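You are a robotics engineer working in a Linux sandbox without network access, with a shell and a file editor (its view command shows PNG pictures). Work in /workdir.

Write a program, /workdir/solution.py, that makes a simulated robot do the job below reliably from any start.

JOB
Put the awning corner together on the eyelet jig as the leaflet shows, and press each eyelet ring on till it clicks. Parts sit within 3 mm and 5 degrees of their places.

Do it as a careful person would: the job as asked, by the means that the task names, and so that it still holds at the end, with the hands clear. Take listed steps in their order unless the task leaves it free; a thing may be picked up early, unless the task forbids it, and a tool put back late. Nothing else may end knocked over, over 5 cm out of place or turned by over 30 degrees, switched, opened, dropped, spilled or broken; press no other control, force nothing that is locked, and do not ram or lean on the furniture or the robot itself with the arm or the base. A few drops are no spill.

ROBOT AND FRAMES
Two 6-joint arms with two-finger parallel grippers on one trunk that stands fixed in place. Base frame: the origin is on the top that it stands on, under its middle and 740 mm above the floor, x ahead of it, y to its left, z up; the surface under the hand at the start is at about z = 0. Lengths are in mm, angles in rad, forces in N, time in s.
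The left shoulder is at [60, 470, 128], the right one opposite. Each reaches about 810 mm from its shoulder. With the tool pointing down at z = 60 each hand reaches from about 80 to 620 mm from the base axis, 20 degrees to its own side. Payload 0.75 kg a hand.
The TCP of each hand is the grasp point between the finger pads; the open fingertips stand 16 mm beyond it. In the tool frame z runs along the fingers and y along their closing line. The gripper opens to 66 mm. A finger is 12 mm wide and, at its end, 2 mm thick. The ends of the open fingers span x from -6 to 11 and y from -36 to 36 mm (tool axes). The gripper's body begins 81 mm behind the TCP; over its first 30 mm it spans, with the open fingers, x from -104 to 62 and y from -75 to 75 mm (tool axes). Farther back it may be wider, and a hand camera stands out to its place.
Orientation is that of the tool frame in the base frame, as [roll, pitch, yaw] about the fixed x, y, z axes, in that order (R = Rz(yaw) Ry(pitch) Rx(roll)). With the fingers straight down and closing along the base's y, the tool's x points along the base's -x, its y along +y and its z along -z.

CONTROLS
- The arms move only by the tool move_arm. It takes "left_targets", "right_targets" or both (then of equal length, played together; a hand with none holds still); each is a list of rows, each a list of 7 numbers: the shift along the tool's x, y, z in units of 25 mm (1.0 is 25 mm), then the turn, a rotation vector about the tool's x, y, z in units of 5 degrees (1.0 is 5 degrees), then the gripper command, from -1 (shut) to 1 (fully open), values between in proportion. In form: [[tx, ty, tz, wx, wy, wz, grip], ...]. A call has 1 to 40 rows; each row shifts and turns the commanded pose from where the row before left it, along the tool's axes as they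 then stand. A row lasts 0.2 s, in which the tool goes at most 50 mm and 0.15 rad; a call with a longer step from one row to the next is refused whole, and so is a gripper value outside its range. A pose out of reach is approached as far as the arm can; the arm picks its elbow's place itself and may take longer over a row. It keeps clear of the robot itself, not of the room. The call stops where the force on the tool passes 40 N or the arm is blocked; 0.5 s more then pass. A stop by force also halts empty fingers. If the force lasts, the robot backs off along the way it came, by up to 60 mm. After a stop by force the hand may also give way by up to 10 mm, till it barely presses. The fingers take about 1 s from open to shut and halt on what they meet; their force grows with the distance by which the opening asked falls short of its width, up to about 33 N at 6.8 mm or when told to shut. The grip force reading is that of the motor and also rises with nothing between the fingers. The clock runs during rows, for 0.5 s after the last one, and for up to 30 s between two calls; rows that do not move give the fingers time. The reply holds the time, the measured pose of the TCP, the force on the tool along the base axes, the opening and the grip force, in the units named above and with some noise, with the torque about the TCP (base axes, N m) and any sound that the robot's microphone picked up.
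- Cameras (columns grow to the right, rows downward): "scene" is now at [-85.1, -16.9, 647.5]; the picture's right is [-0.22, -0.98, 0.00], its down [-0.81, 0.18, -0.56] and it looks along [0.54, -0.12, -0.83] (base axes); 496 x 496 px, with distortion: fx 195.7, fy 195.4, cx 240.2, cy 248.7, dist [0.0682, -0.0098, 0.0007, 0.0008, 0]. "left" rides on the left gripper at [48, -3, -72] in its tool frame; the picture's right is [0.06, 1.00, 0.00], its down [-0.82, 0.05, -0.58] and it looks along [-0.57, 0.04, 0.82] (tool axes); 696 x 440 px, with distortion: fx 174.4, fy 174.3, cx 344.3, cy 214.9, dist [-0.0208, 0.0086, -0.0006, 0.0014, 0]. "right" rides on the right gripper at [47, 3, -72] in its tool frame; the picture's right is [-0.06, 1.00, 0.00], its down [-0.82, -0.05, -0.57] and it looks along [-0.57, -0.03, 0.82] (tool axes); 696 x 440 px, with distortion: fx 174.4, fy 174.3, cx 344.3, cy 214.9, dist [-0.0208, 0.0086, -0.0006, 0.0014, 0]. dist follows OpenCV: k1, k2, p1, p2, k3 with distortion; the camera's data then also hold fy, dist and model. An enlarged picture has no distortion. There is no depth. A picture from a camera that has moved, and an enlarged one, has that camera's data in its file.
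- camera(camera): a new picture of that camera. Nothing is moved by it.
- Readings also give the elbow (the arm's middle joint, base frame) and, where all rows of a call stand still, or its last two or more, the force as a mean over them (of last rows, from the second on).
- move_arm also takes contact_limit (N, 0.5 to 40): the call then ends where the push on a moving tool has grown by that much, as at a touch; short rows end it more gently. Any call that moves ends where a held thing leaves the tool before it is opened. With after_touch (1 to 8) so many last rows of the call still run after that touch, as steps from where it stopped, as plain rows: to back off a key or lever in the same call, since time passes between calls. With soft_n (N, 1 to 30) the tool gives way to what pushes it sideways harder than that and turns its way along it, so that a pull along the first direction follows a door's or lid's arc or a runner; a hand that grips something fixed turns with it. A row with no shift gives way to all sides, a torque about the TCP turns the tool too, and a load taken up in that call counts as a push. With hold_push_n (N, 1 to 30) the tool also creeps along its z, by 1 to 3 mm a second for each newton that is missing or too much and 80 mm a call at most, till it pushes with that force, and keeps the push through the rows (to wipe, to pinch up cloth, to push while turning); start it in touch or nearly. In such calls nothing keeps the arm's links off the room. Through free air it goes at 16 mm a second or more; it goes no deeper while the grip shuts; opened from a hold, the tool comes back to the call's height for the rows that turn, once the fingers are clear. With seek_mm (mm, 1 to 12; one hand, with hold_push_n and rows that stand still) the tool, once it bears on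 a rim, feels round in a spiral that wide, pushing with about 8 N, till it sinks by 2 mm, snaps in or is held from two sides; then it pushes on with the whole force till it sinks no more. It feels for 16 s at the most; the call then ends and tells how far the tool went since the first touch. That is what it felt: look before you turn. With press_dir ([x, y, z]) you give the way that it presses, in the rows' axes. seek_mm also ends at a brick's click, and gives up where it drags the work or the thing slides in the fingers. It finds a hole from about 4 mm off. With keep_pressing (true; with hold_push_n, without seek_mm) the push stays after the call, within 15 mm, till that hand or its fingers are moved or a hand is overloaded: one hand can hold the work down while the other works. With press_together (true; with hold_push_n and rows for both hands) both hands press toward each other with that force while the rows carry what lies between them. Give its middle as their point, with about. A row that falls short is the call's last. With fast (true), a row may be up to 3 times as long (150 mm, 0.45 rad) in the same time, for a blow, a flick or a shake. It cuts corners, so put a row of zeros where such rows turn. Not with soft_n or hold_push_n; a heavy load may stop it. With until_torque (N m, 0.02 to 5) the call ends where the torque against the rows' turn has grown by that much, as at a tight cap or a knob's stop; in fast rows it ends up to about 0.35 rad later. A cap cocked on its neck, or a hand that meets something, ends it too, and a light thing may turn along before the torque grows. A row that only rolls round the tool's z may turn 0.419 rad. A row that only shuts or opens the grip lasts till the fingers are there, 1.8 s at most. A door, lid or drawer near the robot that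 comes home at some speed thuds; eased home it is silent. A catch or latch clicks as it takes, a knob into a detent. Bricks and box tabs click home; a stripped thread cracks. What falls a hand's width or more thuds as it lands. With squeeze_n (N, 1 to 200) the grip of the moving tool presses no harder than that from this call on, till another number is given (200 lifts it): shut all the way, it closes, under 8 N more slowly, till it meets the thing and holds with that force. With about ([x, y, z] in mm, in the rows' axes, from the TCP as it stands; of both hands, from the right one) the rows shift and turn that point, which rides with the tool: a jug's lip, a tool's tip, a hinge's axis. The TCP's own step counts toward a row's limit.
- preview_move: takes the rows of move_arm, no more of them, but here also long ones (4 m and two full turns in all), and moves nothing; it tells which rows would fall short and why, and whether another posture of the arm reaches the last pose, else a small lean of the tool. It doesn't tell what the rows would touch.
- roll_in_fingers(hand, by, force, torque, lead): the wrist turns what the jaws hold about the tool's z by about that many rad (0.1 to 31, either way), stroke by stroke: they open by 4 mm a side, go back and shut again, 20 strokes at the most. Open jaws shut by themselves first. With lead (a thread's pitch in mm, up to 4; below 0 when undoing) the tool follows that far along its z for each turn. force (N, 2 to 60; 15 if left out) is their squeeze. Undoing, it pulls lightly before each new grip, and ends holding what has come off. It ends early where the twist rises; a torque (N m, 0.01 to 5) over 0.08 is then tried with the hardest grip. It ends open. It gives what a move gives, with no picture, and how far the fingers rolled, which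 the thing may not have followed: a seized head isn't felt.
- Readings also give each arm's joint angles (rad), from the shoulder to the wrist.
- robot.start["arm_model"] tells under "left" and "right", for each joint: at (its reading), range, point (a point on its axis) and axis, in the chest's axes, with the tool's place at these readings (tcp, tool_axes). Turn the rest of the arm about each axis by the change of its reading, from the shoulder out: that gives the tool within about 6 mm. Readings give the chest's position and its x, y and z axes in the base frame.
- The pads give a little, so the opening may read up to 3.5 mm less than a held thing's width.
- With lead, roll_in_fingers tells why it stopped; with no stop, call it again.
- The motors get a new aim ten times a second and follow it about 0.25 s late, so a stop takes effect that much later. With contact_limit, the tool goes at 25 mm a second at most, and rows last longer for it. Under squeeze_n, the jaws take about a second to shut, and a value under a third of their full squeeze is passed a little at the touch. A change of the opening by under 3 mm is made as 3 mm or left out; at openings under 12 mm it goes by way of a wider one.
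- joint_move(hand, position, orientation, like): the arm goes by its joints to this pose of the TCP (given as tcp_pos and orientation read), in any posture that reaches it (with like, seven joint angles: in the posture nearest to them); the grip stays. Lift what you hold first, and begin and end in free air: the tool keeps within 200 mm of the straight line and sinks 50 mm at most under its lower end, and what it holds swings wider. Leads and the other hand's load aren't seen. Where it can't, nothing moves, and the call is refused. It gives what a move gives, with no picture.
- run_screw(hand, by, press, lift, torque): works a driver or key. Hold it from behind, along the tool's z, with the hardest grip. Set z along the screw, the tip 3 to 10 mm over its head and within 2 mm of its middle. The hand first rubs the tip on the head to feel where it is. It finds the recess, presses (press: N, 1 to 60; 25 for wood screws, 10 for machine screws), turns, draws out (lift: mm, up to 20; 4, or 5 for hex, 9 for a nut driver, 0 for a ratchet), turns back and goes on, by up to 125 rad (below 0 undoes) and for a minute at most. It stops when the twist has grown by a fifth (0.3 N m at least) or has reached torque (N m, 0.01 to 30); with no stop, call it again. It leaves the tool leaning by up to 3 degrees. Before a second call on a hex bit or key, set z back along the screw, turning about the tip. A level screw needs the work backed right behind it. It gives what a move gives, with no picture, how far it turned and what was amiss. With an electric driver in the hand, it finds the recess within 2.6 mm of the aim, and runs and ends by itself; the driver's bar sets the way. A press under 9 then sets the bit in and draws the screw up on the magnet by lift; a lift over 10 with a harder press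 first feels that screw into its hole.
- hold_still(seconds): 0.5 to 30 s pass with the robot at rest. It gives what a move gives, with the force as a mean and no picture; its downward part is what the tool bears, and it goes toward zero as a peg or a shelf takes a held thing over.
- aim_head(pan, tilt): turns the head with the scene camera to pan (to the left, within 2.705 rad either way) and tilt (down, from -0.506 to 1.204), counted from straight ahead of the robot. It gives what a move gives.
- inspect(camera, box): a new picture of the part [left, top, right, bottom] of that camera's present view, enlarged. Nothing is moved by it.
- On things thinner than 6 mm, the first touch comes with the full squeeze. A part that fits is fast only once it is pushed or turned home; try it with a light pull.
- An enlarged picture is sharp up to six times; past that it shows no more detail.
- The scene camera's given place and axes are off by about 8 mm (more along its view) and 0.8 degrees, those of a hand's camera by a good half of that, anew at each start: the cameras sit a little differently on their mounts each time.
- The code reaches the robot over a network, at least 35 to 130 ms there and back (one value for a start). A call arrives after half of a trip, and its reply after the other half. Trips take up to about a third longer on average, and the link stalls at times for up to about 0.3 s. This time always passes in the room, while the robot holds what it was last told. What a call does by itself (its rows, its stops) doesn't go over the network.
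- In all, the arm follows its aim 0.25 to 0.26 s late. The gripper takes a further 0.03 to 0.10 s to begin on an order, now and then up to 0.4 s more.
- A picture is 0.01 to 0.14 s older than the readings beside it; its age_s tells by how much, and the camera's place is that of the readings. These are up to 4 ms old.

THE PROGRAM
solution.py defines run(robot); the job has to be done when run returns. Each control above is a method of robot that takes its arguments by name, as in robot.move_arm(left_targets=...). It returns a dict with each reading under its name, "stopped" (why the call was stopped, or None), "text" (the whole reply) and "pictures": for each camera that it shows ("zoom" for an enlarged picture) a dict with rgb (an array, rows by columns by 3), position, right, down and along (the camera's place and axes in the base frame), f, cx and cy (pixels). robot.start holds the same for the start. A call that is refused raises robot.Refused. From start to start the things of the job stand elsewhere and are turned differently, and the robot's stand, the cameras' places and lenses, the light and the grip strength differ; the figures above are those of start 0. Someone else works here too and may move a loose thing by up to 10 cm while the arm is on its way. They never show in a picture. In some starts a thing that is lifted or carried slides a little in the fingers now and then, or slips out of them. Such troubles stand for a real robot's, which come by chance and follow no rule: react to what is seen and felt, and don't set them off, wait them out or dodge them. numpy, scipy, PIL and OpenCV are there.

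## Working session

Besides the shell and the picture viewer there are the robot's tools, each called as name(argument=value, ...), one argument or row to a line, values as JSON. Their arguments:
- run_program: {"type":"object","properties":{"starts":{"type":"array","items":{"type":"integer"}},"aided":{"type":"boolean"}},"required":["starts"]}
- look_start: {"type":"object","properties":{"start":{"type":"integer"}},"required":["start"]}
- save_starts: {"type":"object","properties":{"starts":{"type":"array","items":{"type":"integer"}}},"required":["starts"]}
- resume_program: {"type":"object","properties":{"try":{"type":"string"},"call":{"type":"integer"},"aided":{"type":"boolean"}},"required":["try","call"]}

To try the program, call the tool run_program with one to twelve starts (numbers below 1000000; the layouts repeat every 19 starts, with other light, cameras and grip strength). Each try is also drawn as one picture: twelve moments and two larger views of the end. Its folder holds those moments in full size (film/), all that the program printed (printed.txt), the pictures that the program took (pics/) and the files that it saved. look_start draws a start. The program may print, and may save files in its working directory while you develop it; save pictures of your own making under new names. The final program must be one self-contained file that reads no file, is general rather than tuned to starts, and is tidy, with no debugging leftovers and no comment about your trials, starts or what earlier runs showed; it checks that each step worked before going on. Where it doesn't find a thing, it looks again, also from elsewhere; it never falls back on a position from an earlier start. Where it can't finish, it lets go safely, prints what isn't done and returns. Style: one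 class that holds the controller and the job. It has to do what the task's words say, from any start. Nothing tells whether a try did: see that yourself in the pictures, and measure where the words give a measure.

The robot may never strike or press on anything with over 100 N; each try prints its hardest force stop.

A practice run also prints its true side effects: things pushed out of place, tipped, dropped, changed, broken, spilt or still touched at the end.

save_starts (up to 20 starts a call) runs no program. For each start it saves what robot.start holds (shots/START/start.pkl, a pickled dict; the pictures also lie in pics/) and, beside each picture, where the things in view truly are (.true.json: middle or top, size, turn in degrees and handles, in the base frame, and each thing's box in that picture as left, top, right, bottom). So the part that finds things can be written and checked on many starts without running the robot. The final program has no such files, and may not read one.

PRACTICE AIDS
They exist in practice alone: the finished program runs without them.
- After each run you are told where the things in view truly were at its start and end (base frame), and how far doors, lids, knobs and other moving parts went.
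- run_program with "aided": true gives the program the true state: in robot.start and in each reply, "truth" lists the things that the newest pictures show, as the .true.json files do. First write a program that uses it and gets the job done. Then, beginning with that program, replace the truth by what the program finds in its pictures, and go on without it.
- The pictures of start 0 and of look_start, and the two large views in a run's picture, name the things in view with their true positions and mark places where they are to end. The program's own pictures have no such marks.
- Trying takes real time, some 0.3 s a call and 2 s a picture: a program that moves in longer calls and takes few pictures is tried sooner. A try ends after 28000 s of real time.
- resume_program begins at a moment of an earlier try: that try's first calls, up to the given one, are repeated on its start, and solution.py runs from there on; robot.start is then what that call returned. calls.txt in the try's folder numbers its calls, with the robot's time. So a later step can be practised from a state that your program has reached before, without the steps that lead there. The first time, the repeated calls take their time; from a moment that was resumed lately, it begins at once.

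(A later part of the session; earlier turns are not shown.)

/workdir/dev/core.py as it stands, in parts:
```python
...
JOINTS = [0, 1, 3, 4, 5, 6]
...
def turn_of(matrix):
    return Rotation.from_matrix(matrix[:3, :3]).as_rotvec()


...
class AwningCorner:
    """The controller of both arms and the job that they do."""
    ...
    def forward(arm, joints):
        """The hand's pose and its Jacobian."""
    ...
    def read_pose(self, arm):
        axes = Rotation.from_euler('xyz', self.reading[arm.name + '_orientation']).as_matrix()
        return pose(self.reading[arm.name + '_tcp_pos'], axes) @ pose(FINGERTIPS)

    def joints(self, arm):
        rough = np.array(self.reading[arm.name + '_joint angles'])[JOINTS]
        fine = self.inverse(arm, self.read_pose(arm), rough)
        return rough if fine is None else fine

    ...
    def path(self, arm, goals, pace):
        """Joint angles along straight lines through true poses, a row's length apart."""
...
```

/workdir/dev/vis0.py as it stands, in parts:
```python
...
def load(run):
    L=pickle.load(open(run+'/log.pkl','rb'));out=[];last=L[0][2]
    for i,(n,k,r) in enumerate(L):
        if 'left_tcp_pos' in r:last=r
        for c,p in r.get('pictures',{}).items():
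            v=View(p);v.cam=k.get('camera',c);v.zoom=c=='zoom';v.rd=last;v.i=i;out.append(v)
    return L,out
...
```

```bash
cd /workdir; sed -n 780,1080p dev/core.py; cat dev/dbg.py; cat dev/x1.py
```

```text
    # ---------------------------------------------------------------- planning

    def reaches(self, arm, *goals):
        solutions = (self.joints_for(arm, goal) for goal in goals)
        return all(joints is not None and joints[2] > LEAST_ELBOW for joints in solutions)

    def room_at(self, points, without=None):
        """How far points of the table are from the jig and from the loose parts."""
        room = box_distance(apply(inv(self.jig), points), *BOARD)
        for thing in self.loose:
            if thing is not without:
                local = apply(inv(thing.pose), points)
                room = np.minimum(room, corner_distance(local, HALF_WIDTH[thing.kind])
                                  if thing.kind in HALF_WIDTH else norm(local[..., :2], axis=-1) - RIM)
        return room

    def awkwardness(self, arm, hand, gap=None, thing=None):
        """The cost of a hand's pose: a twisted wrist, and want of room for its body and fingers."""
        body = apply(hand, HAND_BODY)
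        room = norm(body[:, :2] - POLE, axis=1) - POLE_RADIUS
        if self.leaflet:
            face = self.leaflet.foot + LEAFLET_LEAN * body[:, 2]
            room = np.minimum(room, np.max([face - body[:, 0], self.leaflet.low - body[:, 1],
                                            body[:, 1] - self.leaflet.high], 0))
        cost = max(0, 45 - room.min()) ** 2 / 60 + abs(self.joints_for(arm, hand)[5]) ** 2
        if gap:
            tips = apply(hand, [[x, side * (gap / 2 + 5), 0] for x in (-7, 9) for side in (1, -1)])
            cost += max(0, 20 - self.room_at(tips, thing).min()) ** 2 / 12
        return cost

    def upright_grasp(self, arm, place, gap=None, thing=None):
        """The cost and pose of the best turn of a hand that points straight down at a place."""
        if not self.reaches(arm, self.facing_out(arm, place), raised(self.facing_out(arm, place), 35)):
            return np.inf, None
        hands = [self.facing_out(arm, place, np.radians(turned)) for turned in range(-160, 161, 16)]
        return min(((self.awkwardness(arm, hand, gap, thing), hand) for hand in hands
                    if self.joints_for(arm, hand) is not None), key=lambda option: option[0])

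    @staticmethod
    def facing_out(arm, place, turned=0.):
        out = place[:2] - arm.points[0, :2]
        return level(place, np.arctan2(out[1], out[0]) + turned) @ pose(axes=DOWN)

    def seat(self, kind, index=0):
        return self.jig @ pose(POSTS[index] + [0, 0, SEAT[kind]])

    def handover_spot(self, thing):
        """A free place on the table that both hands reach."""
        spots = np.array([[x, y, 0] for x in range(90, 420, 12) for y in range(-160, 161, 12)], float)
        room = np.minimum(self.room_at(spots, thing), norm(spots[:, :2] - POLE, axis=1) - 95)
        far = np.max([norm(spots[:, :2] - arm.points[0, :2], axis=1) for arm in self.arms], 0)
        for spot in spots[np.argsort(far - 6 * np.minimum(room, 50))][:60]:
            if all(self.reaches(arm, self.facing_out(arm, spot + [0, 0, 45])) for arm in self.arms):
                return spot
        raise Setback('no place for a handover')

    def plan_round(self, kind):
        """Which hand takes which barrel or ring to which post; a post of None means a handover."""
        things = [thing for thing in self.loose if thing.kind == kind][:3 - len(self.placed[kind])]
        posts = [index for index in range(3) if index not in self.placed[kind]]
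        if not things:
            raise Setback(f'no {kind} in sight')
        pick = {(id(thing), arm.name): self.upright_grasp(arm, thing.pose[:3, 3], OPENING[kind], thing)[0]
                for thing in things for arm in self.arms}
        put = {(index, arm.name): self.upright_grasp(arm, self.seat(kind, index)[:3, 3] + [0, 0, 5])[0]
               for index in posts for arm in self.arms}

        def route(thing, index):
            options = []
            for arm in self.arms:
                way = norm(thing.pose[:2, 3] - self.seat(kind, index)[:2, 3]) / 100
                stretch = max(norm(end[:2, 3] - arm.points[0, :2])
                              for end in (thing.pose, self.seat(kind, index))) / 100
                cost = pick[id(thing), arm.name] + way + stretch
                options += [(cost + put[index, arm.name], arm, thing, index), (cost + 60, arm, thing, None)]
            return min(options, key=lambda option: option[0])

        plans = [[route(*pair) for pair in zip(things, order)] for order in permutations(posts, len(things))]
        plan = min(plans, key=lambda steps: sum(min(step[0], 1000) for step in steps))
        cost, *step = min(plan, key=lambda step: step[0] - 3 * (not step[1].parked))
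        if cost == np.inf:
            raise Setback(f'a {kind} is out of reach')
        return step

    def plan_sheet(self, thing):
        """The hand, and its pose in the sheet's frame, that serve both to take it and to lay it."""
        options = []
        for arm, leg, flip, lean in product(self.arms, (0, -np.pi / 2), (0, np.pi), (0, -10, 10, -20, 20)):
            grasp = (level((0, 0, 0), leg) @ level((SHEET_GRIP, 0, -2.5), flip)
                     @ pose(axes=turn([0, np.radians(lean), 0]) @ DOWN))
            take, lay = thing.pose @ grasp, self.seat(thing.kind) @ grasp
            if self.reaches(arm, take, raised(take, 45), lay, raised(lay, 35)):
                cost = self.awkwardness(arm, take, FULL_GAP, thing) + self.awkwardness(arm, lay)
                options.append((cost + abs(lean) / 2.5 + flip, arm, grasp))
        if not options:
            raise Setback(f'the {thing.kind} is out of reach')
        return min(options, key=lambda option: option[0])[1:]

    # ---------------------------------------------------------------- taking parts

    def sight_part(self, arm, thing, span):
        """Finds a loose part near where it is expected and notes its pose."""
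        sheet = thing.kind in HALF_WIDTH
        extent = rectangle(-28, 138, -138, 28) if sheet else rectangle(-RIM, RIM, -RIM, RIM)
        extent = extent + np.sign(extent) * (span + 4)
        view = self.look(arm, apply(thing.pose, [[*corner, z] for corner in extent for z in (0, 15)]))
        model, step = self.edges_of(thing.kind), max(1.2, span / 16)
        guess = self.search(view, model, thing.pose, span, step, rises=np.array([-.2, 0, .2]) * span,
                            yaws=np.linspace(-1, 1, 9) * span / 400 if sheet else (0,))
        fit = self.fit(view, model, guess, [4, 4, 4, .02, .02, .03 if sheet else 1e-4],
                       (1.5 * step, step, 1, .7, .7))
        if fit.share < .55 or fit.count < 40:
            raise Setback(f'the {thing.kind} is not where it was')
        seen = self.learn(view, fit, thing.height)
        thing.pose = level(seen[:3, 3], yaw_of(seen))

    def take(self, arm, thing, grasp):
        """Picks a part up; grasp is the hand's pose in the part's frame."""
        kind = thing.kind
        self.take_turn(arm)
        arm.grip = 2 * OPENING[kind] / FULL_GAP - 1
        self.travel(arm, self.within_reach(arm, raised(thing.pose @ grasp, 70)), 85)
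        self.sight_part(arm, thing, 36)
        self.move(arm, raised(thing.pose @ grasp, 28), rest=2)
        self.sight_part(arm, thing, 8)
        goal = thing.pose @ grasp
        self.move(arm, raised(goal, 17), pace=12)
        self.settle(arm, raised(goal, 15), across=.8, height=3)
        self.move(arm, raised(goal, 2), pace=8)
        self.settle(arm, goal, across=.8, height=.8)
        self.set_fingers(arm, 0, squeeze_n=SQUEEZE[kind])
        self.send(arm, [], rest=2)
        arm.held = Record(kind=kind, pose=inv(self.true_pose(arm)) @ thing.pose)
        arm.held.pose[1, 3] = inv(grasp)[1, 3]
        self.loose = [other for other in self.loose if other is not thing]
        self.check_hold(arm)
        self.move(arm, raised(self.true_pose(arm), 20), pace=10)
        self.check_hold(arm)

    def check_hold(self, arm):
        if not -4.5 < self.gap(arm) - WIDTH[arm.held.kind] < 2.5:
            raise Setback(f'the {arm.held.kind} is not in the fingers')

    def release(self, arm):
        self.set_fingers(arm, OPENING[arm.held.kind])
        self.send(arm, [], rest=1)
        arm.held = None
        self.move(arm, raised(self.true_pose(arm), 32), pace=12, rest=2)

    def sight_held(self, arm, view):
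        """Measures how the part sits in the fingers, and masks it out of the picture."""
        kind, hand = arm.held.kind, self.true_pose(arm, view.joints)
        sheet = kind in HALF_WIDTH
        model = (lambda eye: self.barrel_edges(eye, ANY)) if kind == 'barrel' else self.edges_of(kind)
        guess = self.search(view, model, hand @ arm.held.pose, 3, 1, rises=(-3, -1.5, 0, 1.5, 3))
        fit = self.fit(view, model, guess, [2, 2, 2, .04, .04, .02 if sheet else 1e-4], (1.6, 1.2, 1, .7, .7))
        if fit.share < .5:
            raise Setback(f'the {kind} has shifted in the fingers')
        arm.held.pose = inv(hand) @ fit.pose
        if sheet:
            shape = np.c_[corner_shape(HALF_WIDTH[kind] + 2), np.zeros(6)]
        else:
            shape = circle((0, 0), RIM + 1.5, 0, ANY)[:, :3]
        for height in (0, SHEET if sheet else RING_HEIGHT if kind == 'ring' else FLANGE):
            self.mask(view, apply(inv(view.pose) @ fit.pose, shape + [0, 0, height]))

    # ---------------------------------------------------------------- fitting parts

    def lower(self, arm, hand, entry):
        """Lowers the held part from just over the posts toward a hand's pose; tells how short it stays."""
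        self.move(arm, raised(hand, entry + 6), pace=12)
        self.settle(arm, raised(hand, entry + 3.5))
        here = self.true_pose(arm)
        self.follow(arm, self.path(arm, [raised(here, hand[2, 3] - here[2, 3] - 2.5)], 3), rest=1)
        return self.true_pose(arm)[2, 3] - hand[2, 3]

    def aim_round(self, arm, index, upright):
        """Sees the held part and its post in one picture; returns the hand's pose that seats it."""
        kind = arm.held.kind
        aside = raised(upright, ENTRY[kind] + 20) @ pose([-32, 0, 0])
        if self.joints_for(arm, aside) is None:
            aside = raised(upright, ENTRY[kind] + 24) @ pose([-16, 0, 0])
        self.travel(arm, aside, aside[2, 3], pace=25)
        self.check_hold(arm)
        box = np.c_[rectangle(-28, 28, -28, 28), np.full(4, 6)]
        view = self.look(arm, np.vstack([apply(self.seat(kind, index), box),
                                         apply(self.true_pose(arm) @ arm.held.pose, box)]))
        self.sight_held(arm, view)
        seat = self.sight_post(view, kind, index)
        return pose(seat - upright[:3, :3] @ arm.held.pose[:3, 3], upright[:3, :3])

    def sight_post(self, view, kind, index):
        shift = POSTS[index] + [0, 0, PIN_TOP]

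        def model(eye):
            edges = self.post_edges(index, eye + shift)
            edges[:, :3] -= shift
            return edges

        guess = self.search(view, model, self.jig @ pose(shift), 5, .8)
        fit = self.fit(view, model, guess, [3, 3, .8, .003, .003, 1e-4], (1.2, 1, .7, .7))
        if fit.share < .5:
            raise Setback('a post is not to be seen')
        return apply(fit.pose, [0, 0, SEAT[kind] - PIN_TOP])

    def fit_round(self, arm, index):
        kind = arm.held.kind
        upright = self.upright_grasp(arm, self.seat(kind, index)[:3, 3] + [0, 0, TIP_HEIGHT[kind]])[1]
        for miss in PECKS:
            hand = pose([*miss, 0]) @ self.aim_round(arm, index, upright)
            if self.lower(arm, hand, ENTRY[kind]) < ENTRY[kind] - 3:
                break
        else:
            raise Setback(f'the {kind} does not go onto its post')
        if kind == 'ring':
            self.press(arm)
        self.release(arm)
        self.placed[kind].add(index)

    def press(self, arm):
        for force in (8, 14, 20, 26, 32):
            joints = self.joints(arm)
            push = self.forward(arm, joints + arm.error[:6])[1][2] * -force / STIFFNESS
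            goal = joints + arm.sag + push + np.sign(push) * PLAY * [0, 1, 1, 0, 0, 0]
            goal[[0, 3, 5]] = arm.command[[0, 3, 5]]
            self.send(arm, np.linspace(arm.command, goal, 4)[1:], rest=2)
        self.send(arm, np.linspace(arm.command, self.joints(arm) + arm.sag, 5)[1:], rest=1)

    def set_down(self, arm, spot):
        upright = self.upright_grasp(arm, spot + [0, 0, TIP_HEIGHT[arm.held.kind]], OPENING[arm.held.kind])[1]
        self.travel(arm, raised(upright, 25), 62, pace=25)
        self.check_hold(arm)
        self.lower(arm, upright, 3)
        self.loose.insert(0, Record(kind=arm.held.kind, pose=level(spot), height=0))
        self.release(arm)

    def place_round(self, kind):
        arm, thing, index = self.plan_round(kind)
        spot = self.handover_spot(thing) if index is None else None
        hand = self.upright_grasp(arm, thing.pose[:3, 3] + [0, 0, TIP_HEIGHT[kind]], OPENING[kind], thing)[1]
        self.take(arm, thing, inv(thing.pose) @ hand)
        if index is None:
            self.set_down(arm, spot)
        else:
            self.fit_round(arm, index)

    def place_sheet(self, kind):
        thing = next((thing for thing in self.loose if thing.kind == kind), None)
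        if thing is None:
            raise Setback(f'no {kind} in sight')
        arm, grasp = self.plan_sheet(thing)
        self.take_turn(arm)
        arm.grip = 1.
        self.travel(arm, raised(self.seat(kind) @ grasp, 34), 85)
        jig = self.sight_jig(arm)
        if jig is None:
            raise Setback('the jig is not to be seen')
        offset = inv(self.jig) @ jig
        self.take(arm, thing, grasp)
        for miss in PECKS:
            seat = self.jig @ offset @ pose([0, 0, SEAT[kind]])
            over = raised(seat @ inv(arm.held.pose), ENTRY[kind] + 18)
            self.travel(arm, over, over[2, 3], pace=22)
            self.check_hold(arm)
            corners = np.c_[rectangle(-34, 144, -144, 34), np.zeros(4)]
            self.sight_held(arm, self.look(arm, apply(self.true_pose(arm) @ arm.held.pose, corners)))
            if self.lower(arm, pose([*miss, 0]) @ seat @ inv(arm.held.pose), ENTRY[kind]) < 5:
                break
        else:
            raise Setback(f'the {kind} does not go over the barrels')
        self.release(arm)
        self.placed[kind].add(0)

    def run(self):
        for arm in self.arms:
            self.anchor(arm, self.joints(arm) + arm.sag)
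        self.survey()
        seen = self.jig
        for arm in self.arms:
            self.calibrate_arm(arm)
        self.scene_shift = pose(apply(self.jig, [55, -55, 0]) - apply(seen, [55, -55, 0]))
        self.leaflet = None
        self.survey()
        while len(self.placed['barrel']) < 3:
            self.place_round('barrel')
        self.place_sheet('canvas')
        self.place_sheet('leather')
        while len(self.placed['ring']) < 3:
            self.place_round('ring')
        self.survey()


class Setback(Exception):
    """A step did not work; it may be tried again."""


def run(robot):
    AwningCorner(robot).run()


import pickle, traceback, time as _time
np.set_printoptions(precision=2, suppress=True, linewidth=220)
_B = AwningCorner
class AwningCorner(_B):
    n = 0; nf = 0; log = []; fits = []; out = []
    def p(self, *a):
        self.out.append(f"[{self.n} t{self.reading['time_s']}] " + ' '.join(str(x) for x in a))
    def call(self, control, **k):
        self.n += 1
        r = _B.call(self, control, **k)
        self.log.append((self.n, control, k, {a: b for a, b in r.items() if a != 'pictures'}, [None if a.command is None else a.command.copy() for a in self.arms]))
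        known = ('left_', 'right_', 'chest', 'head pan', 'time_s', 'left joints', 'right joints')
        extra = [l for l in r['text'].split('\n') if not l.startswith(known)]
        if extra and control not in ('inspect', 'camera'): self.p('   TEXT', control, extra, r.get('stopped'))
        return r
    def state(self, arm):
        H = self.true_pose(arm)
        return f"{arm.name} at {H[:3,3]} tilt {np.degrees(H[:2,2])} F {self.reading[arm.name+'_contact_force']} gap {self.gap(arm)} {self.reading[arm.name+'_gripper_force']}"
    def settle(self, arm, goal, **k):
        n = self.n; a = goal[:3,3] - self.true_pose(arm)[:3,3]; _B.settle(self, arm, goal, **k); H = self.true_pose(arm)
        self.p('  settle', self.n - n, 'from', a, 'to', goal[:3,3] - H[:3,3], np.degrees(turn_of(goal @ inv(H))), 'sag', (arm.sag*1000).round())
    def fit(self, view, model, guess, spread, *a, **k):
        r = _B.fit(self, view, model, guess, spread, *a, **k)
        import sys; who = sys._getframe(1).f_code.co_name
        self.nf += 1
        self.p(f' fit{self.nf}', who, f'share {r.share:.2f} n {r.count}', 'at', r.pose[:3,3], 'tilt', np.degrees(r.pose[:2,2]), 'yaw', round(np.degrees(yaw_of(r.pose)),2), 'd', r.pose[:3,3]-guess[:3,3])
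        im = view.rgb[..., ::-1].copy(); im[view.free == 0] = im[view.free == 0] * .7 + np.array([60, 0, 0])
        e, px, nn, sc = self.visible(view, model, r.pose)
        if len(e):
            off, st = self.nearest_edges(view, e, px, nn, max(2.5, .7*np.median(sc)))
            for q, o, s in zip(px, off, st):
                cv2.circle(im, tuple(np.round(q*16).astype(int).tolist()), 16, (0,220,0) if abs(o) < .35*max(2.5, .7*np.median(sc)) and s > .015 else (0,0,255), -1, cv2.LINE_AA, 4)
        cv2.imwrite(f'fit{self.nf:03d}.jpg', im, [1, 92])
        self.fits.append(dict(n=self.n, who=who, jpg=cv2.imencode('.png', view.rgb)[1], f=view.f, centre=view.centre, pose=view.pose.copy(), free=cv2.imencode('.png', view.free)[1], guess=guess, fit=r.pose, share=r.share, placed={k: set(v) for k, v in self.placed.items()}, kind=self.kind, jig=self.jig, hand=self.true_pose(view.arm, view.joints)))
        return r
    kind = None
    def learn(self, view, fit, height=None):
        j = self.jig; e = view.arm.error.copy()
        r = _B.learn(self, view, fit, height)
        res = twist_of(inv(self.jig) @ r) if height is None else np.r_[0, 0, r[2,3]-height, r[:2,2], 0]
        self.p('  learn', 'REJECTED' if (e == view.arm.error).all() else '', 'res', res[:3], np.degrees(res[3:]), 'dq', np.degrees(view.arm.error[:6]).round(1), 'jig', self.jig[:2,3])
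        return r
    def calibrate_camera(self, arm):
        r = _B.calibrate_camera(self, arm); self.p('  mount', twist_of(arm.mount)[:3], np.degrees(twist_of(arm.mount)[3:])); return r
    def survey(self, *a):
        _B.survey(self, *a); self.p('SURVEY', self.jig[:2,3], self.leaflet, [(t.kind, t.pose[:2,3].round().tolist(), round(float(t.score),2)) for t in self.loose])
    def take(self, arm, thing, grasp):
        self.kind = thing.kind; H = thing.pose @ grasp
        self.p('TAKE', thing.kind, arm.name, thing.pose[:3,3], 'yaw', round(np.degrees(yaw_of(H @ pose(axes=DOWN)))), 'lean', np.degrees(H[:2,2]).round())
        _B.take(self, arm, thing, grasp); self.p('  took', self.state(arm))
    def check_hold(self, arm):
        self.p('  hold', self.gap(arm), self.reading[arm.name+'_gripper_force']); _B.check_hold(self, arm)
    def sight_held(self, arm, view):
        a = arm.held.pose.copy(); _B.sight_held(self, arm, view); d = twist_of(inv(a) @ arm.held.pose)
        self.p('  held', arm.held.pose[:3,3], 'change', d[:3], np.degrees(d[3:]))
    def lower(self, arm, hand, entry, *a, **k):
        r = _B.lower(self, arm, hand, entry, *a, **k); self.p('LOWER short', round(r,2), 'of', entry, 'side', self.true_pose(arm)[:2,3]-hand[:2,3], self.state(arm)); return r
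    def send(self, arm, commands, rest=0, **o):
        r = _B.send(self, arm, commands, rest, **o)
        if getattr(self, 'verbose', 0): self.p('    ', self.state(arm), self.reading.get(arm.name+'_mean force'))
        return r
    def press(self, arm, *a, **k):
        self.verbose = 1; r = _B.press(self, arm, *a, **k); self.verbose = 0; return r

def run(robot):
    j = AwningCorner(robot); t = _time.process_time()
    try:
        j.run()
    except Exception:
        j.p(traceback.format_exc()); print(traceback.format_exc()[-700:])
    print('placed', {k: len(v) for k, v in j.placed.items()}, 'cpu', round(_time.process_time()-t))
    open('trace.txt', 'w').write('\n'.join(j.out) + '\n')
    pickle.dump((j.log, j.fits, {k: v for k, v in robot.start.items() if k != 'pictures'}), open('log.pkl', 'wb'))


def run(robot):
    import pickle
    j = AwningCorner(robot); out = []
    rng = np.random.default_rng(0)
    for arm, p in zip(j.arms, ([300, 20, 110], [280, -230, 110])):
        j.anchor(arm, j.joints(arm) + arm.sag)
    for arm, p in zip(j.arms[::-1], ([280, -260, 110], [300, 20, 110])):
        j.move(arm, j.facing_out(arm, np.array(p, float)), rest=8)
        c0 = arm.command.copy()
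        out.append((arm.name, j.reading['time_s'], arm.command.copy(), j.joints(arm), 0))
        for k in range(30):
            c = c0 + rng.uniform(-1, 1, 6) * np.array([14, 25, 20, 10, 10, 14]) / 1000
            t = j.reading['time_s']
            j.send(arm, [c])
            out.append((arm.name, j.reading['time_s'], c, j.joints(arm), 1))
            for s in (.5, .5, 1.):
                j.call('hold_still', seconds=s)
                out.append((arm.name, j.reading['time_s'], c, j.joints(arm), 0))
    pickle.dump(out, open('log.pkl', 'wb'))
```

```bash
cd /workdir; cat > dev/an5.py <<'E'
import pickle, numpy as np
np.set_printoptions(precision=1, suppress=True, linewidth=220)
for s in (3,5):
    L = pickle.load(open(f'runs/013_start{s}/log.pkl','rb'))
    for name in ('right','left'):
        R = [x for x in L if x[0]==name]
        print(s, name)
        prev = R[0]
        rows=[]
        for k in range(1,len(R),4):
            a = R[k:k+4]
            c = a[0][2]
            rows.append((c, prev[3], [x[3] for x in a], [x[1]-prev[1] for x in a], prev[2]))
            prev = a[-1]
        if s==3:
          for j in range(6):
            print('joint', j)
            for c,q0,qs,ts,c0 in sorted(rows, key=lambda r: r[0][j]-r[1][j])[::2]:
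                print('  c-q0 %6.1f  dc %6.1f  dq'%((c[j]-q0[j])*1e3,(c[j]-c0[j])*1e3), np.array([(q[j]-q0[j])*1e3 for q in qs]), ' final c-q %6.1f'%((c[j]-qs[-1][j])*1e3))
        print(ts)
        if s==3: break
E
python3 dev/an5.py
```

```text
3 right
joint 0
  c-q0  -20.7  dc  -21.8  dq [-13.4 -13.6 -13.9 -14.4]  final c-q   -6.3
  c-q0  -16.9  dc  -21.3  dq [-7.8 -9.  -9.2 -9.2]  final c-q   -7.7
  c-q0  -15.0  dc  -15.5  dq [-8.1 -8.3 -8.5 -8.9]  final c-q   -6.1
  c-q0  -12.5  dc  -15.6  dq [-2.9 -3.6 -3.8 -4.3]  final c-q   -8.2
  c-q0  -10.6  dc  -12.7  dq [-3.9 -5.6 -5.9 -6.1]  final c-q   -4.5
  c-q0   -3.5  dc    3.8  dq [-0.3  1.4  1.2  1. ]  final c-q   -4.5
  c-q0   -2.5  dc   -2.2  dq [-0.5 -0.5 -0.8 -0.8]  final c-q   -1.7
  c-q0   -0.7  dc    3.0  dq [-0.5  0.4  0.4  0.2]  final c-q   -0.9
  c-q0    0.6  dc    8.8  dq [ 0.7 -0.2 -0.2 -0.3]  final c-q    0.9
  c-q0    2.9  dc    2.0  dq [-0.7  0.7  1.3  0.7]  final c-q    2.2
  c-q0    3.5  dc    7.0  dq [-0.  -0.1  0.2  0.4]  final c-q    3.1
  c-q0    4.7  dc    6.7  dq [1.8 2.3 2.3 2.3]  final c-q    2.3
  c-q0    6.5  dc   11.0  dq [5.6 5.9 6.6 6.6]  final c-q   -0.1
  c-q0   12.0  dc   18.3  dq [6.4 7.3 7.5 7.6]  final c-q    4.4
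  c-q0   16.6  dc   14.2  dq [15.5 15.7 16.  16. ]  final c-q    0.6
joint 1
  c-q0  -36.9  dc  -34.8  dq [-19.8 -20.1 -20.8 -21.4]  final c-q  -15.5
  c-q0  -29.5  dc  -27.2  dq [-11.5 -11.4 -11.2 -12. ]  final c-q  -17.5
  c-q0  -27.4  dc  -11.0  dq [-13.5 -13.9 -14.6 -15.4]  final c-q  -12.0
  c-q0  -25.9  dc  -24.7  dq [-11.4 -10.9 -11.  -11.4]  final c-q  -14.5
  c-q0  -24.0  dc  -11.5  dq [-7.7 -6.8 -8.1 -8.6]  final c-q  -15.4
  c-q0  -18.6  dc   -9.6  dq [-2.  -2.7 -2.8 -2.1]  final c-q  -16.4
  c-q0   -9.7  dc    2.4  dq [0.5 0.8 0.2 0.2]  final c-q   -9.9
  c-q0   -7.2  dc   -2.5  dq [1.2 0.7 1.3 1.8]  final c-q   -9.0
  c-q0   -4.0  dc    0.3  dq [-0.6 -0.5  0.2 -0.4]  final c-q   -3.6
  c-q0   -0.7  dc   13.7  dq [-0.3  1.   1.6  2.7]  final c-q   -3.4
  c-q0    0.6  dc    0.6  dq [0.3 0.1 1.1 1.7]  final c-q   -1.2
  c-q0    3.9  dc   19.5  dq [5.5 6.4 5.5 6.2]  final c-q   -2.3
  c-q0    8.2  dc   11.7  dq [ 9.1  9.5 10.1  9.8]  final c-q   -1.5
  c-q0   18.2  dc   27.0  dq [19.  20.  20.6 20.4]  final c-q   -2.2
  c-q0   24.5  dc   42.5  dq [26.5 26.4 26.3 26.6]  final c-q   -2.2
joint 2
  c-q0  -40.0  dc  -33.7  dq [-19.6 -19.8 -19.3 -20.8]  final c-q  -19.2
  c-q0  -34.1  dc  -27.9  dq [-11.6 -12.8 -13.1 -13.8]  final c-q  -20.3
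  c-q0  -29.8  dc  -25.0  dq [ -9.3 -11.7 -12.6 -14.3]  final c-q  -15.6
  c-q0  -28.7  dc  -21.7  dq [-12.1 -14.  -13.6 -15. ]  final c-q  -13.7
  c-q0  -24.2  dc  -18.4  dq [-4.5 -6.8 -6.1 -6.9]  final c-q  -17.3
  c-q0  -18.0  dc    1.4  dq [ 0.2 -1.  -1.9 -2.4]  final c-q  -15.6
  c-q0  -12.7  dc    6.6  dq [-1.3 -1.  -0.6 -0.3]  final c-q  -12.4
  c-q0   -5.3  dc   12.9  dq [-0.9 -0.4  0.3 -0.4]  final c-q   -4.8
  c-q0   -4.5  dc    1.5  dq [-0.3  1.1  1.3  1.8]  final c-q   -6.3
  c-q0   -1.6  dc   13.9  dq [1.3 2.  2.4 1.7]  final c-q   -3.4
  c-q0    1.4  dc    5.4  dq [8.2 9.1 8.7 7.7]  final c-q   -6.3
  c-q0    2.8  dc   20.1  dq [3.3 3.6 4.2 4.3]  final c-q   -1.5
  c-q0    6.0  dc    7.4  dq [6.  6.7 7.4 8.4]  final c-q   -2.4
  c-q0   14.7  dc   35.0  dq [16.1 17.  17.2 19.6]  final c-q   -4.9
  c-q0   15.9  dc   31.4  dq [13.8 15.5 16.2 17.4]  final c-q   -1.5
joint 3
  c-q0  -13.1  dc  -10.2  dq [-12.1 -12.2 -12.2 -12.2]  final c-q   -0.9
  c-q0  -11.0  dc   -9.7  dq [-3.2 -6.5 -6.5 -6.5]  final c-q   -4.5
  c-q0   -9.5  dc   -9.5  dq [-11.  -11.  -12.1 -12.1]  final c-q    2.6
  c-q0   -6.7  dc   -7.3  dq [-6.9 -6.9 -6.9 -6.9]  final c-q    0.3
  c-q0   -4.5  dc   -5.2  dq [-4.1 -6.3 -6.2 -5.1]  final c-q    0.6
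  c-q0   -0.1  dc    0.8  dq [0.1 0.1 0.1 0.1]  final c-q   -0.2
  c-q0   -0.0  dc   -4.3  dq [-0.1 -0.1 -0.  -0. ]  final c-q   -0.0
  c-q0    1.7  dc   -0.8  dq [-0.  -0.  -0.1 -0.1]  final c-q    1.8
  c-q0    2.6  dc   -1.4  dq [0.1 0.1 0.1 0.1]  final c-q    2.6
  c-q0    4.3  dc    2.5  dq [5.3 5.3 5.3 5.3]  final c-q   -1.0
  c-q0    4.5  dc    5.0  dq [2.1 4.2 4.2 4.2]  final c-q    0.3
  c-q0    9.0  dc    6.4  dq [4.3 4.3 4.3 7.5]  final c-q    1.5
  c-q0   10.2  dc   11.1  dq [5.9 5.9 5.9 5.9]  final c-q    4.3
  c-q0   10.9  dc   10.6  dq [5.6 7.9 7.9 7.9]  final c-q    3.0
  c-q0   14.0  dc   13.7  dq [8.8 8.8 8.8 8.8]  final c-q    5.1
joint 4
  c-q0  -15.2  dc  -12.9  dq [-12.2 -12.9 -11.8 -11.8]  final c-q   -3.4
  c-q0   -9.8  dc  -11.6  dq [-4.2 -6.3 -6.3 -6.4]  final c-q   -3.5
  c-q0   -7.9  dc    0.3  dq [-5.5 -7.1 -7.8 -7.5]  final c-q   -0.4
  c-q0   -5.6  dc  -10.0  dq [-2.8 -3.8 -3.2 -4.1]  final c-q   -1.5
  c-q0   -3.6  dc   -3.2  dq [1.4 2.1 2.2 0.8]  final c-q   -4.4
  c-q0   -3.3  dc   -1.8  dq [-3.3 -1.3 -1.7 -1.7]  final c-q   -1.6
  c-q0   -2.6  dc   -2.8  dq [-3.7 -2.6 -1.9 -2.6]  final c-q   -0.1
  c-q0   -2.0  dc    1.4  dq [2.9 3.9 2.5 5. ]  final c-q   -7.0
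  c-q0   -1.9  dc   -0.2  dq [-4.5 -5.2 -3.8 -0.4]  final c-q   -1.5
  c-q0   -1.1  dc   -2.2  dq [3.1 2.  1.6 1.6]  final c-q   -2.7
  c-q0   -0.4  dc    6.6  dq [2.1 1.  1.3 1.3]  final c-q   -1.7
  c-q0    2.1  dc    2.1  dq [1.8 1.4 1.  1. ]  final c-q    1.1
  c-q0    3.1  dc    6.5  dq [2.8 1.8 2.4 2.8]  final c-q    0.3
  c-q0    4.9  dc    4.6  dq [5.5 5.2 4.8 4.5]  final c-q    0.4
  c-q0   12.5  dc   12.2  dq [12.1 11.7 11.3 12.7]  final c-q   -0.2
joint 5
  c-q0  -24.0  dc  -25.5  dq [-13.1 -14.4 -14.9 -13.6]  final c-q  -10.4
  c-q0  -21.2  dc  -25.6  dq [-10.6 -13.7 -13.9 -13.9]  final c-q   -7.2
  c-q0  -13.4  dc   -9.5  dq [-10.2  -8.1  -9.4 -10.5]  final c-q   -2.9
  c-q0   -9.5  dc  -13.5  dq [-0.  -1.5 -1.2 -1. ]  final c-q   -8.5
  c-q0   -5.8  dc    1.4  dq [-0.6 -0.4 -0.1  0.3]  final c-q   -6.1
  c-q0   -4.1  dc   -1.6  dq [2.  0.4 2.6 2.1]  final c-q   -6.2
  c-q0   -2.6  dc    0.3  dq [-0.2  0.   0.  -0.2]  final c-q   -2.3
  c-q0   -1.1  dc    0.1  dq [4.  2.8 2.8 2.7]  final c-q   -3.8
  c-q0    1.2  dc   -3.6  dq [1.4 1.5 1.5 1.5]  final c-q   -0.3
  c-q0    2.6  dc    1.9  dq [0.4 0.8 0.8 1.7]  final c-q    1.0
  c-q0    4.7  dc   15.1  dq [0.5 0.5 0.7 0.9]  final c-q    3.8
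  c-q0    6.8  dc    3.0  dq [7.3 6.6 6.4 8. ]  final c-q   -1.2
  c-q0    7.7  dc    8.7  dq [7.7 7.7 8.2 8.4]  final c-q   -0.7
  c-q0   10.4  dc   19.6  dq [4.8 5.6 5.9 5.9]  final c-q    4.5
  c-q0   12.4  dc   17.4  dq [5.  5.2 5.2 5. ]  final c-q    7.4
[0.7999999999999972, 1.7999999999999972, 2.8999999999999986, 4.399999999999999]
5 right
[0.7999999999999972, 1.7999999999999972, 2.8999999999999986, 4.399999999999999]
5 left
[0.7999999999999972, 1.7999999999999972, 2.8999999999999986, 4.399999999999999]
```

```bash
cd /workdir; cat > dev/an6.py <<'E'
import pickle, numpy as np
from scipy.optimize import least_squares
np.set_printoptions(precision=1, suppress=True, linewidth=220)
for s in (3,5):
    L = pickle.load(open(f'runs/013_start{s}/log.pkl','rb'))
    for name in ('right','left'):
        R = [x for x in L if x[0]==name]
        C=[];Q0=[];Q=[]
        prev = R[0]
        for k in range(1,len(R),4):
            a = R[k:k+4]
            C.append(a[0][2]);Q0.append(prev[3]);Q.append([x[3] for x in a]); prev=a[-1]
        C=np.array(C)*1e3;Q0=np.array(Q0)*1e3;Q=np.array(Q)*1e3
        print(s,name, 'q', C.mean(0)/1e3)
        res=[]
        for j in range(6):
            def f(p, t=3): return Q[:,t,j]-np.clip(Q0[:,j], C[:,j]-p[0]-abs(p[1]), C[:,j]-p[0]+abs(p[1]))
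            r = least_squares(f,[np.mean(C[:,j]-Q[:,3,j]),3])
            r0 = least_squares(f,[np.mean(C[:,j]-Q[:,3,j]),3],kwargs=dict(t=0))
            res.append(r.fun)
            print(' j',j,'late sag/play',r.x,'rms %.1f'%r.fun.std(),'| early',r0.x,'rms %.1f'%r0.fun.std(), 'creep rms %.1f %.1f %.1f'%tuple((Q[:,t+1,j]-Q[:,t,j]).std() for t in range(3)), 'ac %.2f'%np.corrcoef(r.fun[1:],r.fun[:-1])[0,1])
            if s==3 and name=='right': print('    ',r.fun)
        print(np.round(np.corrcoef(res)*10).astype(int))
E
python3 dev/an6.py
```

```text
3 right q [ 0.8 -0.1  2.  -0.   1.2 -0. ]
 j 0 late sag/play [-2.2  3.9] rms 1.6 | early [-2.4  4.9] rms 1.8 creep rms 0.9 0.4 0.4 ac 0.05
     [ 1.  -1.9 -1.4  2.2 -0.3 -0.5  0.3  0.2 -2.5 -0.6 -2.5  0.6 -0.6  1.1  1.7  0.6  0.2 -2.7  1.6  1.6  2.7  2.  -0.8  1.3  0.  -4.4 -0.4 -1.6  1.8 -0.2]
 j 1 late sag/play [-8.4  6.6] rms 1.5 | early [-8.5  8. ] rms 1.6 creep rms 0.9 0.6 0.7 ac 0.25
     [ 0.4  0.3  0.5  0.5  0.  -0.4 -2.1 -0.6  0.6 -2.9  0.2 -1.7 -0.6 -0.5  1.7 -0.2  3.   1.8  1.4 -3.  -1.3 -0.  -2.6  0.1  0.5  2.5  3.   0.4  0.5  0.3]
 j 2 late sag/play [-10.4   6.2] rms 2.0 | early [-10.8   8.8] rms 2.0 creep rms 1.4 0.6 1.1 ac 0.22
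     [ 0.7 -2.7 -1.8 -2.7  0.3  0.   2.8 -2.8 -2.6 -0.8 -4.  -0.2  2.1 -0.1  0.3  3.7  0.7 -1.  -0.8  1.8  1.8  2.7 -0.3  3.   2.8 -1.  -2.7  0.8  1.6 -0.4]
 j 3 late sag/play [0.9 1.9] rms 1.9 | early [2.  3.7] rms 2.1 creep rms 1.6 0.2 0.7 ac -0.51
     [ 3.5 -3.3  3.7 -1.7  2.1 -1.6 -1.3 -0.2 -0.1 -1.5 -0.  -3.6  1.3  0.9 -1.2  0.1 -0.1  1.8 -0.2  0.1 -2.6 -1.9  3.8 -0.  -1.1 -0.2 -0.5  2.5 -2.4  1.5]
 j 4 late sag/play [-1.2  0.8] rms 2.5 | early [-1.7  1.7] rms 2.6 creep rms 1.3 0.8 1.1 ac -0.17
     [ 0.6  2.  -0.1  6.2 -1.6  2.4 -4.   2.8  1.9  1.4  5.   1.3 -0.4 -0.5 -0.2 -4.8 -0.5  0.7  5.2 -3.8  1.5 -0.6 -0.8  0.  -2.2 -2.  -1.4  1.6 -2.1 -0.1]
 j 5 late sag/play [-2.   5.1] rms 2.3 | early [-2.2  6. ] rms 2.4 creep rms 1.2 0.7 0.6 ac -0.18
     [ 1.6  3.3 -0.7  4.3  2.7 -4.2 -0.2 -0.6 -3.4  1.1 -4.3  2.4  1.7 -2.4  2.1  3.4  2.1 -1.3  0.1  0.3 -0.2  3.8 -2.7  1.4 -1.6  1.5  1.1 -0.5 -0.3 -3.2]
[[10 -3  5 -3  0  3]
 [-3 10 -3  1  1  1]
 [ 5 -3 10  0 -7  2]
 [-3  1  0 10 -1 -3]
 [ 0  1 -7 -1 10 -1]
 [ 3  1  2 -3 -1 10]]
3 left q [ 1.1  0.6  1.  -0.   1.5 -0. ]
 j 0 late sag/play [-0.5  4.8] rms 1.5 | early [-0.4  5.9] rms 1.6 creep rms 0.7 0.3 0.2 ac 0.09
 j 1 late sag/play [-22.9  11.7] rms 2.0 | early [-22.2  14. ] rms 1.9 creep rms 1.4 1.0 0.9 ac 0.13
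 j 2 late sag/play [-9.4  4.6] rms 5.1 | early [-10.3   8. ] rms 4.5 creep rms 2.6 1.6 1.8 ac 0.44
 j 3 late sag/play [0.3 1.3] rms 1.5 | early [0.2 2.3] rms 2.1 creep rms 1.3 0.7 0.2 ac -0.45
 j 4 late sag/play [-0.5  1.2] rms 4.0 | early [-0.1  1.5] rms 3.9 creep rms 2.2 1.3 1.5 ac 0.03
 j 5 late sag/play [-0.5  4.4] rms 2.4 | early [-0.7  4.8] rms 2.6 creep rms 0.8 0.4 0.6 ac -0.03
[[10 -1  0 -4  0  5]
 [-1 10 -7  2  7  0]
 [ 0 -7 10 -2 -8  1]
 [-4  2 -2 10  2 -3]
 [ 0  7 -8  2 10 -1]
 [ 5  0  1 -3 -1 10]]
5 right q [ 0.8 -0.1  2.   0.   1.2 -0. ]
 j 0 late sag/play [-0.6  3.5] rms 1.4 | early [-1.   4.2] rms 1.5 creep rms 0.7 0.2 0.3 ac 0.44
 j 1 late sag/play [-10.7   7.6] rms 2.1 | early [-10.7   9.4] rms 2.1 creep rms 1.2 0.7 0.7 ac 0.36
 j 2 late sag/play [-10.    5.8] rms 2.0 | early [-10.5   8.2] rms 2.2 creep rms 1.2 0.7 1.0 ac 0.31
 j 3 late sag/play [0.2 1.1] rms 1.6 | early [0.8 1.9] rms 1.6 creep rms 1.0 0.6 0.2 ac 0.11
 j 4 late sag/play [1.  0.9] rms 2.4 | early [1.4 1.5] rms 2.4 creep rms 1.3 0.6 1.0 ac 0.02
 j 5 late sag/play [-0.7  3.3] rms 3.0 | early [-1.6  4.5] rms 3.0 creep rms 1.1 0.9 0.4 ac 0.08
[[10 -5  4 -6 -3  7]
 [-5 10 -7  0  3 -4]
 [ 4 -7 10  0 -7  4]
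 [-6  0  0 10  0 -5]
 [-3  3 -7  0 10 -2]
 [ 7 -4  4 -5 -2 10]]
5 left q [ 1.1  0.6  1.  -0.   1.5 -0. ]
 j 0 late sag/play [0.1 3.4] rms 1.2 | early [0.2 4.2] rms 1.2 creep rms 0.6 0.2 0.4 ac 0.07
 j 1 late sag/play [-23.4  11.7] rms 1.9 | early [-23.2  13.8] rms 2.1 creep rms 1.2 0.9 0.9 ac -0.33
 j 2 late sag/play [-9.9  6.2] rms 3.8 | early [-10.6   8.6] rms 4.0 creep rms 2.4 1.6 1.4 ac -0.08
 j 3 late sag/play [0.3 1.3] rms 1.7 | early [0.3 2.4] rms 2.0 creep rms 1.4 0.3 0.2 ac -0.08
 j 4 late sag/play [-0.3 -0. ] rms 3.8 | early [-0.   0.1] rms 3.5 creep rms 2.1 1.6 1.1 ac -0.01
 j 5 late sag/play [0.8 3.8] rms 2.1 | early [1.3 4.4] rms 2.1 creep rms 1.0 0.7 0.5 ac 0.03
[[10  0  2 -6 -1  4]
 [ 0 10 -6  2  5  1]
 [ 2 -6 10 -4 -9  3]
 [-6  2 -4 10  2 -4]
 [-1  5 -9  2 10 -2]
 [ 4  1  3 -4 -2 10]]
```

```bash
cd /workdir; cat > dev/an7.py <<'E'
import pickle, numpy as np, sys
sys.path.insert(0,'dev')
from core import *
from scipy.optimize import least_squares
np.set_printoptions(precision=2, suppress=True, linewidth=220)
class R: pass
for s in (3,5):
    rb=R(); rb.start=pickle.load(open(f'shots/{s}/start.pkl','rb'))
    job=AwningCorner(rb)
    L = pickle.load(open(f'runs/013_start{s}/log.pkl','rb'))
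    for arm in job.arms:
        Rr = [x for x in L if x[0]==arm.name]
        C=[];Q0=[];Q=[]
        prev = Rr[0]
        for k in range(1,len(Rr),4):
            a = Rr[k:k+4]
            C.append(a[0][2]);Q0.append(prev[3]);Q.append([x[3] for x in a]); prev=a[-1]
        C=np.array(C)*1e3;Q0=np.array(Q0)*1e3;Q=np.array(Q)*1e3
        res=[]
        for j in range(6):
            def f(p, t=3): return Q[:,t,j]-np.clip(Q0[:,j], C[:,j]-p[0]-abs(p[1]), C[:,j]-p[0]+abs(p[1]))
            res.append(least_squares(f,[np.mean(C[:,j]-Q[:,3,j]),3]).fun)
        J=job.forward(arm,C.mean(0)/1e3)[1]
        X=(J@np.array(res)/1e3).T*[1,1,1,1e3,1e3,1e3]
        print(s,arm.name,'cart res',X.std(0))
        for t in range(3):
            X=(J@(Q[:,t+1]-Q[:,t]).T/1e3).T*[1,1,1,1e3,1e3,1e3]; print('   creep',t,X.std(0), np.median(np.abs(X),0))
log,fits,start=pickle.load(open('runs/012_start3/log.pkl','rb'))
rb=R(); rb.start=pickle.load(open(f'shots/3/start.pkl','rb')); job=AwningCorner(rb)
for arm in job.arms:
    D=[];X=[]
    for n,c,k,r,cmd in log:
        if 'left_tcp_pos' in r:
            job.reading=r
            q=np.array(r[arm.name+'_joint angles'])[JOINTS]
            D.append((job.joints(arm)-q)*1e3)
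            A=job.forward(arm,q)[0];B=job.read_pose(arm)
            X.append(np.r_[B[:3,3]-A[:3,3],turn_of(B@inv(A))*1e3])
    print(arm.name,np.mean(D,0),np.std(D,0),'cart',np.mean(X,0),np.std(X,0))
print(log[30][3]['text'])
E
python3 dev/an7.py
```

```text
3 left cart res [0.7  0.81 1.1  3.2  2.23 2.01]
   creep 0 [0.29 0.5  0.89 2.74 1.56 0.91] [0.12 0.31 0.4  1.54 0.85 0.02]
   creep 1 [0.15 0.17 0.28 0.97 0.72 0.48] [0.1  0.11 0.1  0.   0.01 0.  ]
   creep 2 [0.14 0.19 0.27 0.87 0.49 0.54] [0.1  0.16 0.2  0.   0.01 0.  ]
3 right cart res [0.6  0.41 0.63 2.19 1.97 2.41]
   creep 0 [0.34 0.34 0.46 1.52 1.79 0.89] [0.2  0.19 0.3  0.12 0.41 0.01]
   creep 1 [0.13 0.15 0.17 0.69 0.67 0.66] [0.1  0.1  0.15 0.01 0.01 0.  ]
   creep 2 [0.25 0.2  0.26 0.95 1.09 0.55] [0.2  0.2  0.2  0.42 0.7  0.  ]
5 left cart res [0.49 0.41 0.96 2.24 1.86 1.98]
   creep 0 [0.23 0.44 0.45 1.78 1.56 1.01] [0.17 0.21 0.21 0.89 0.9  0.04]
   creep 1 [0.11 0.15 0.21 1.09 0.5  0.66] [0.02 0.12 0.11 0.   0.01 0.  ]
   creep 2 [0.2  0.18 0.42 1.25 0.55 0.44] [0.1  0.12 0.3  0.01 0.01 0.  ]
5 right cart res [0.46 0.35 0.49 1.91 2.01 2.27]
   creep 0 [0.35 0.38 0.44 1.88 1.57 0.81] [0.22 0.22 0.3  1.37 1.41 0.01]
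   creep 1 [0.12 0.2  0.25 1.14 0.63 0.96] [0.1  0.1  0.15 0.   0.   0.  ]
   creep 2 [0.21 0.16 0.26 0.85 0.89 0.01] [0.19 0.12 0.2  0.35 0.37 0.  ]
left [ 0.35  0.23  0.22 -0.23 -0.6   0.16] [0.85 0.87 1.37 0.81 1.26 0.94] cart [-0.   -0.11 -0.16 -0.1  -0.08 -0.21] [0.27 0.29 0.26 1.   1.08 0.95]
right [-0.27  0.23  0.47  0.13 -0.78 -0.29] [0.87 0.81 1.05 0.75 0.96 1.04] cart [ 0.06 -0.02 -0.21  0.15 -0.03  0.13] [0.26 0.2  0.23 0.82 1.05 1.12]
time_s: 48.6
left_tcp_pos: [225.6, 94.6, 39.8]
left_orientation: [3.121, -0.017, 1.916]
left_contact_force: [1.1, -0.3, 2.2]
left_torque: [0.03, 0.03, 0.0]
left_finger_gap: 46.0
left_gripper_force: 0.0
left_joint angles: [1.166, 0.337, 0.0, 1.766, -0.026, 1.056, -0.047]
left_elbow: [121.1, 327.1, 391.9]
right_tcp_pos: [251.3, -484.0, 266.7]
right_orientation: [-3.051, 0.0, 3.1]
right_contact_force: [-0.2, 0.1, -1.4]
right_torque: [0.0, -0.01, -0.04]
right_finger_gap: 66.0
right_gripper_force: 0.0
right_joint angles: [0.021, -0.543, 0.0, 1.946, -0.091, 1.744, 0.047]
right_elbow: [-43.9, -471.9, 416.1]
left joints allow a turn about the tool's z of: [2.967, -2.967]
chest position: [-0.0, 0.1, 128.2]
chest axes: [[1.0, 0.0, 0.0], [0.0, 1.0, 0.0], [0.0, 0.0, 1.0]]
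head pan, tilt: [0.0, 1.152]
```

```bash
cd /workdir; ls runs/012_start3 runs/012_start3/film | head -70; tail -40 runs/012_start3/trace.txt; tail -12 runs/012_start3/calls.txt | cut -c1-250
```

```text
runs/012_start3:
calls.txt
film
film.png
fit001.jpg
fit002.jpg
fit003.jpg
fit004.jpg
fit005.jpg
fit006.jpg
fit007.jpg
fit008.jpg
fit009.jpg
fit010.jpg
fit011.jpg
fit012.jpg
fit013.jpg
fit014.jpg
fit015.jpg
fit016.jpg
fit017.jpg
fit018.jpg
fit019.jpg
fit020.jpg
fit021.jpg
fit022.jpg
fit023.jpg
log.pkl
pics
printed.txt
solution.py
trace.txt

runs/012_start3/film:
00_0s.png
01_13s.png
02_29s.png
03_51s.png
04_63s.png
05_79s.png
06_90s.png
07_107s.png
08_122s.png
09_145s.png
10_163s.png
11_185s.png
[106 t135.3]   settle 6 from [ 0.92 -1.   -3.89] to [-1.47 -0.74 -2.04] [ 0.05 -0.14 -0.  ] sag [  1. -20.  -6.  -0.  -7.   0.]
[108 t137.8]   hold 24.6 17.7
[109 t138.9]   hold 24.6 18.0
[109 t138.9]   took right at [183.5   -0.08  25.51] tilt [-0.09  0.16] F [-1.0, 0.8, -1.8] gap 24.6 18.0
[110 t141.5]   hold 24.6 18.1
[111 t141.5]  fit19 sight_held share 0.85 n 73 at [280.97 -79.83  60.56] tilt [-0.47  0.22] yaw 1.36 d [-0.36 -0.44  1.71]
[111 t141.5]   held [ 1.39 -0.28  6.69] change [0.65 0.57 0.21] [-0.3   0.09 -0.  ]
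[111 t141.5]  fit20 sight_post share 0.82 n 50 at [ 263.68 -107.64   39.79] tilt [-0.02 -0.02] yaw -0.5 d [-0.1  -0.05  0.59]
[118 t148.8]   settle 6 from [ 0.48 -0.35 -2.26] to [ 0.08  0.05 -1.52] [0.22 0.29 0.02] sag [  1. -15. -10.  -1.  -6.   2.]
[119 t151.0] LOWER short 1.09 of 11.200000000000003 side [0.03 0.66] right at [ 264.16 -105.63   36.37] tilt [0.67 0.2 ] F [-1.4, -3.7, 8.3] gap 24.6 17.4
[125 t162.6]  fit21 sight_jig share 0.79 n 322 at [264.84   2.98   0.98] tilt [ 0.04 -0.13] yaw -0.67 d [ 0.1  -0.22 -0.22]
[125 t162.6]   learn  res [ 0.01 -0.05  0.66] [ 0.05  0.04 -0.12] dq [-0.5  0.3 -0.3  1.6 -1.   2.7] jig [264.98   2.8 ]
[125 t162.6] TAKE canvas left [326.44 317.45  14.  ] yaw -90 lean [0. 0.]
[127 t166.4]  fit22 sight_part share 0.82 n 138 at [322.35 316.96  13.58] tilt [-0.09  0.12] yaw -0.49 d [-1.84 -0.54 -0.42]
[127 t166.4]   learn  res [ 0.    0.   -0.31] [-0.08  0.1   0.  ] dq [-0.5  0.3 -0.4  1.6 -1.   2.7] jig [265.03   2.75]
[129 t168.5]  fit23 sight_part share 0.77 n 129 at [322.93 316.61  13.42] tilt [-0.06  0.12] yaw -0.53 d [-0.81 -0.26 -0.27]
[129 t168.5]   learn  res [ 0.    0.   -0.47] [-0.05  0.09  0.  ] dq [-0.5  0.3 -0.4  1.6 -1.   2.7] jig [265.07   2.72]
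[130 t169.6]   settle 0 from [ 0.27  0.57 -2.01] to [ 0.27  0.57 -2.01] [0.16 0.02 0.04] sag [ -0.  -9. -13.   0.  -1.  -1.]
[137 t176.3]   settle 6 from [-1.53 -0.04 -2.03] to [ 0.62 -1.55  1.2 ] [-0.47 -0.27 -0.43] sag [  1. -16. -10.   4.   1.  -9.]
[139 t179.0]   hold 55.6 9.7
[140 t180.2]   hold 55.6 9.5
[140 t180.2]   took left at [323.15 271.32  32.41] tilt [-0.36  0.53] F [-0.5, -0.7, -1.4] gap 55.6 9.5
[141 t182.5]    TEXT move_arm ['stopped in row 6 (left hand): the held thing left the tool; the commanded pose is now the measured one'] stopped in row 6 (left hand): the held thing left the tool; the commanded pose is now the measured one
[143 t185.2] Traceback (most recent call last):
  File "solution.py", line 1148, in run
    j.run()
    ~~~~~^^
  File "solution.py", line 1066, in run
    self.place_sheet('canvas')
    ~~~~~~~~~~~~~~~~^^^^^^^^^^
  File "solution.py", line 1043, in place_sheet
    self.travel(arm, over, over[2, 3], pace=22)
    ~~~~~~~~~~~^^^^^^^^^^^^^^^^^^^^^^^^^^^^^^^^
  File "solution.py", line 374, in travel
    self.move(arm, *(kept or [goal]), pace=pace, rest=2)
    ~~~~~~~~~^^^^^^^^^^^^^^^^^^^^^^^^^^^^^^^^^^^^^^^^^^^
  File "solution.py", line 347, in move
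    raise Setback('the arm was stopped')
<run_path>.Setback: the arm was stopped

132 171.5 s move_arm
133 172.5 s move_arm
134 173.4 s move_arm
135 174.4 s move_arm
136 175.3 s move_arm
137 176.3 s move_arm
138 178.1 s move_arm
139 179.0 s move_arm
140 180.2 s move_arm
141 182.5 s move_arm
142 184.4 s move_arm
143 185.2 s joint_move
```

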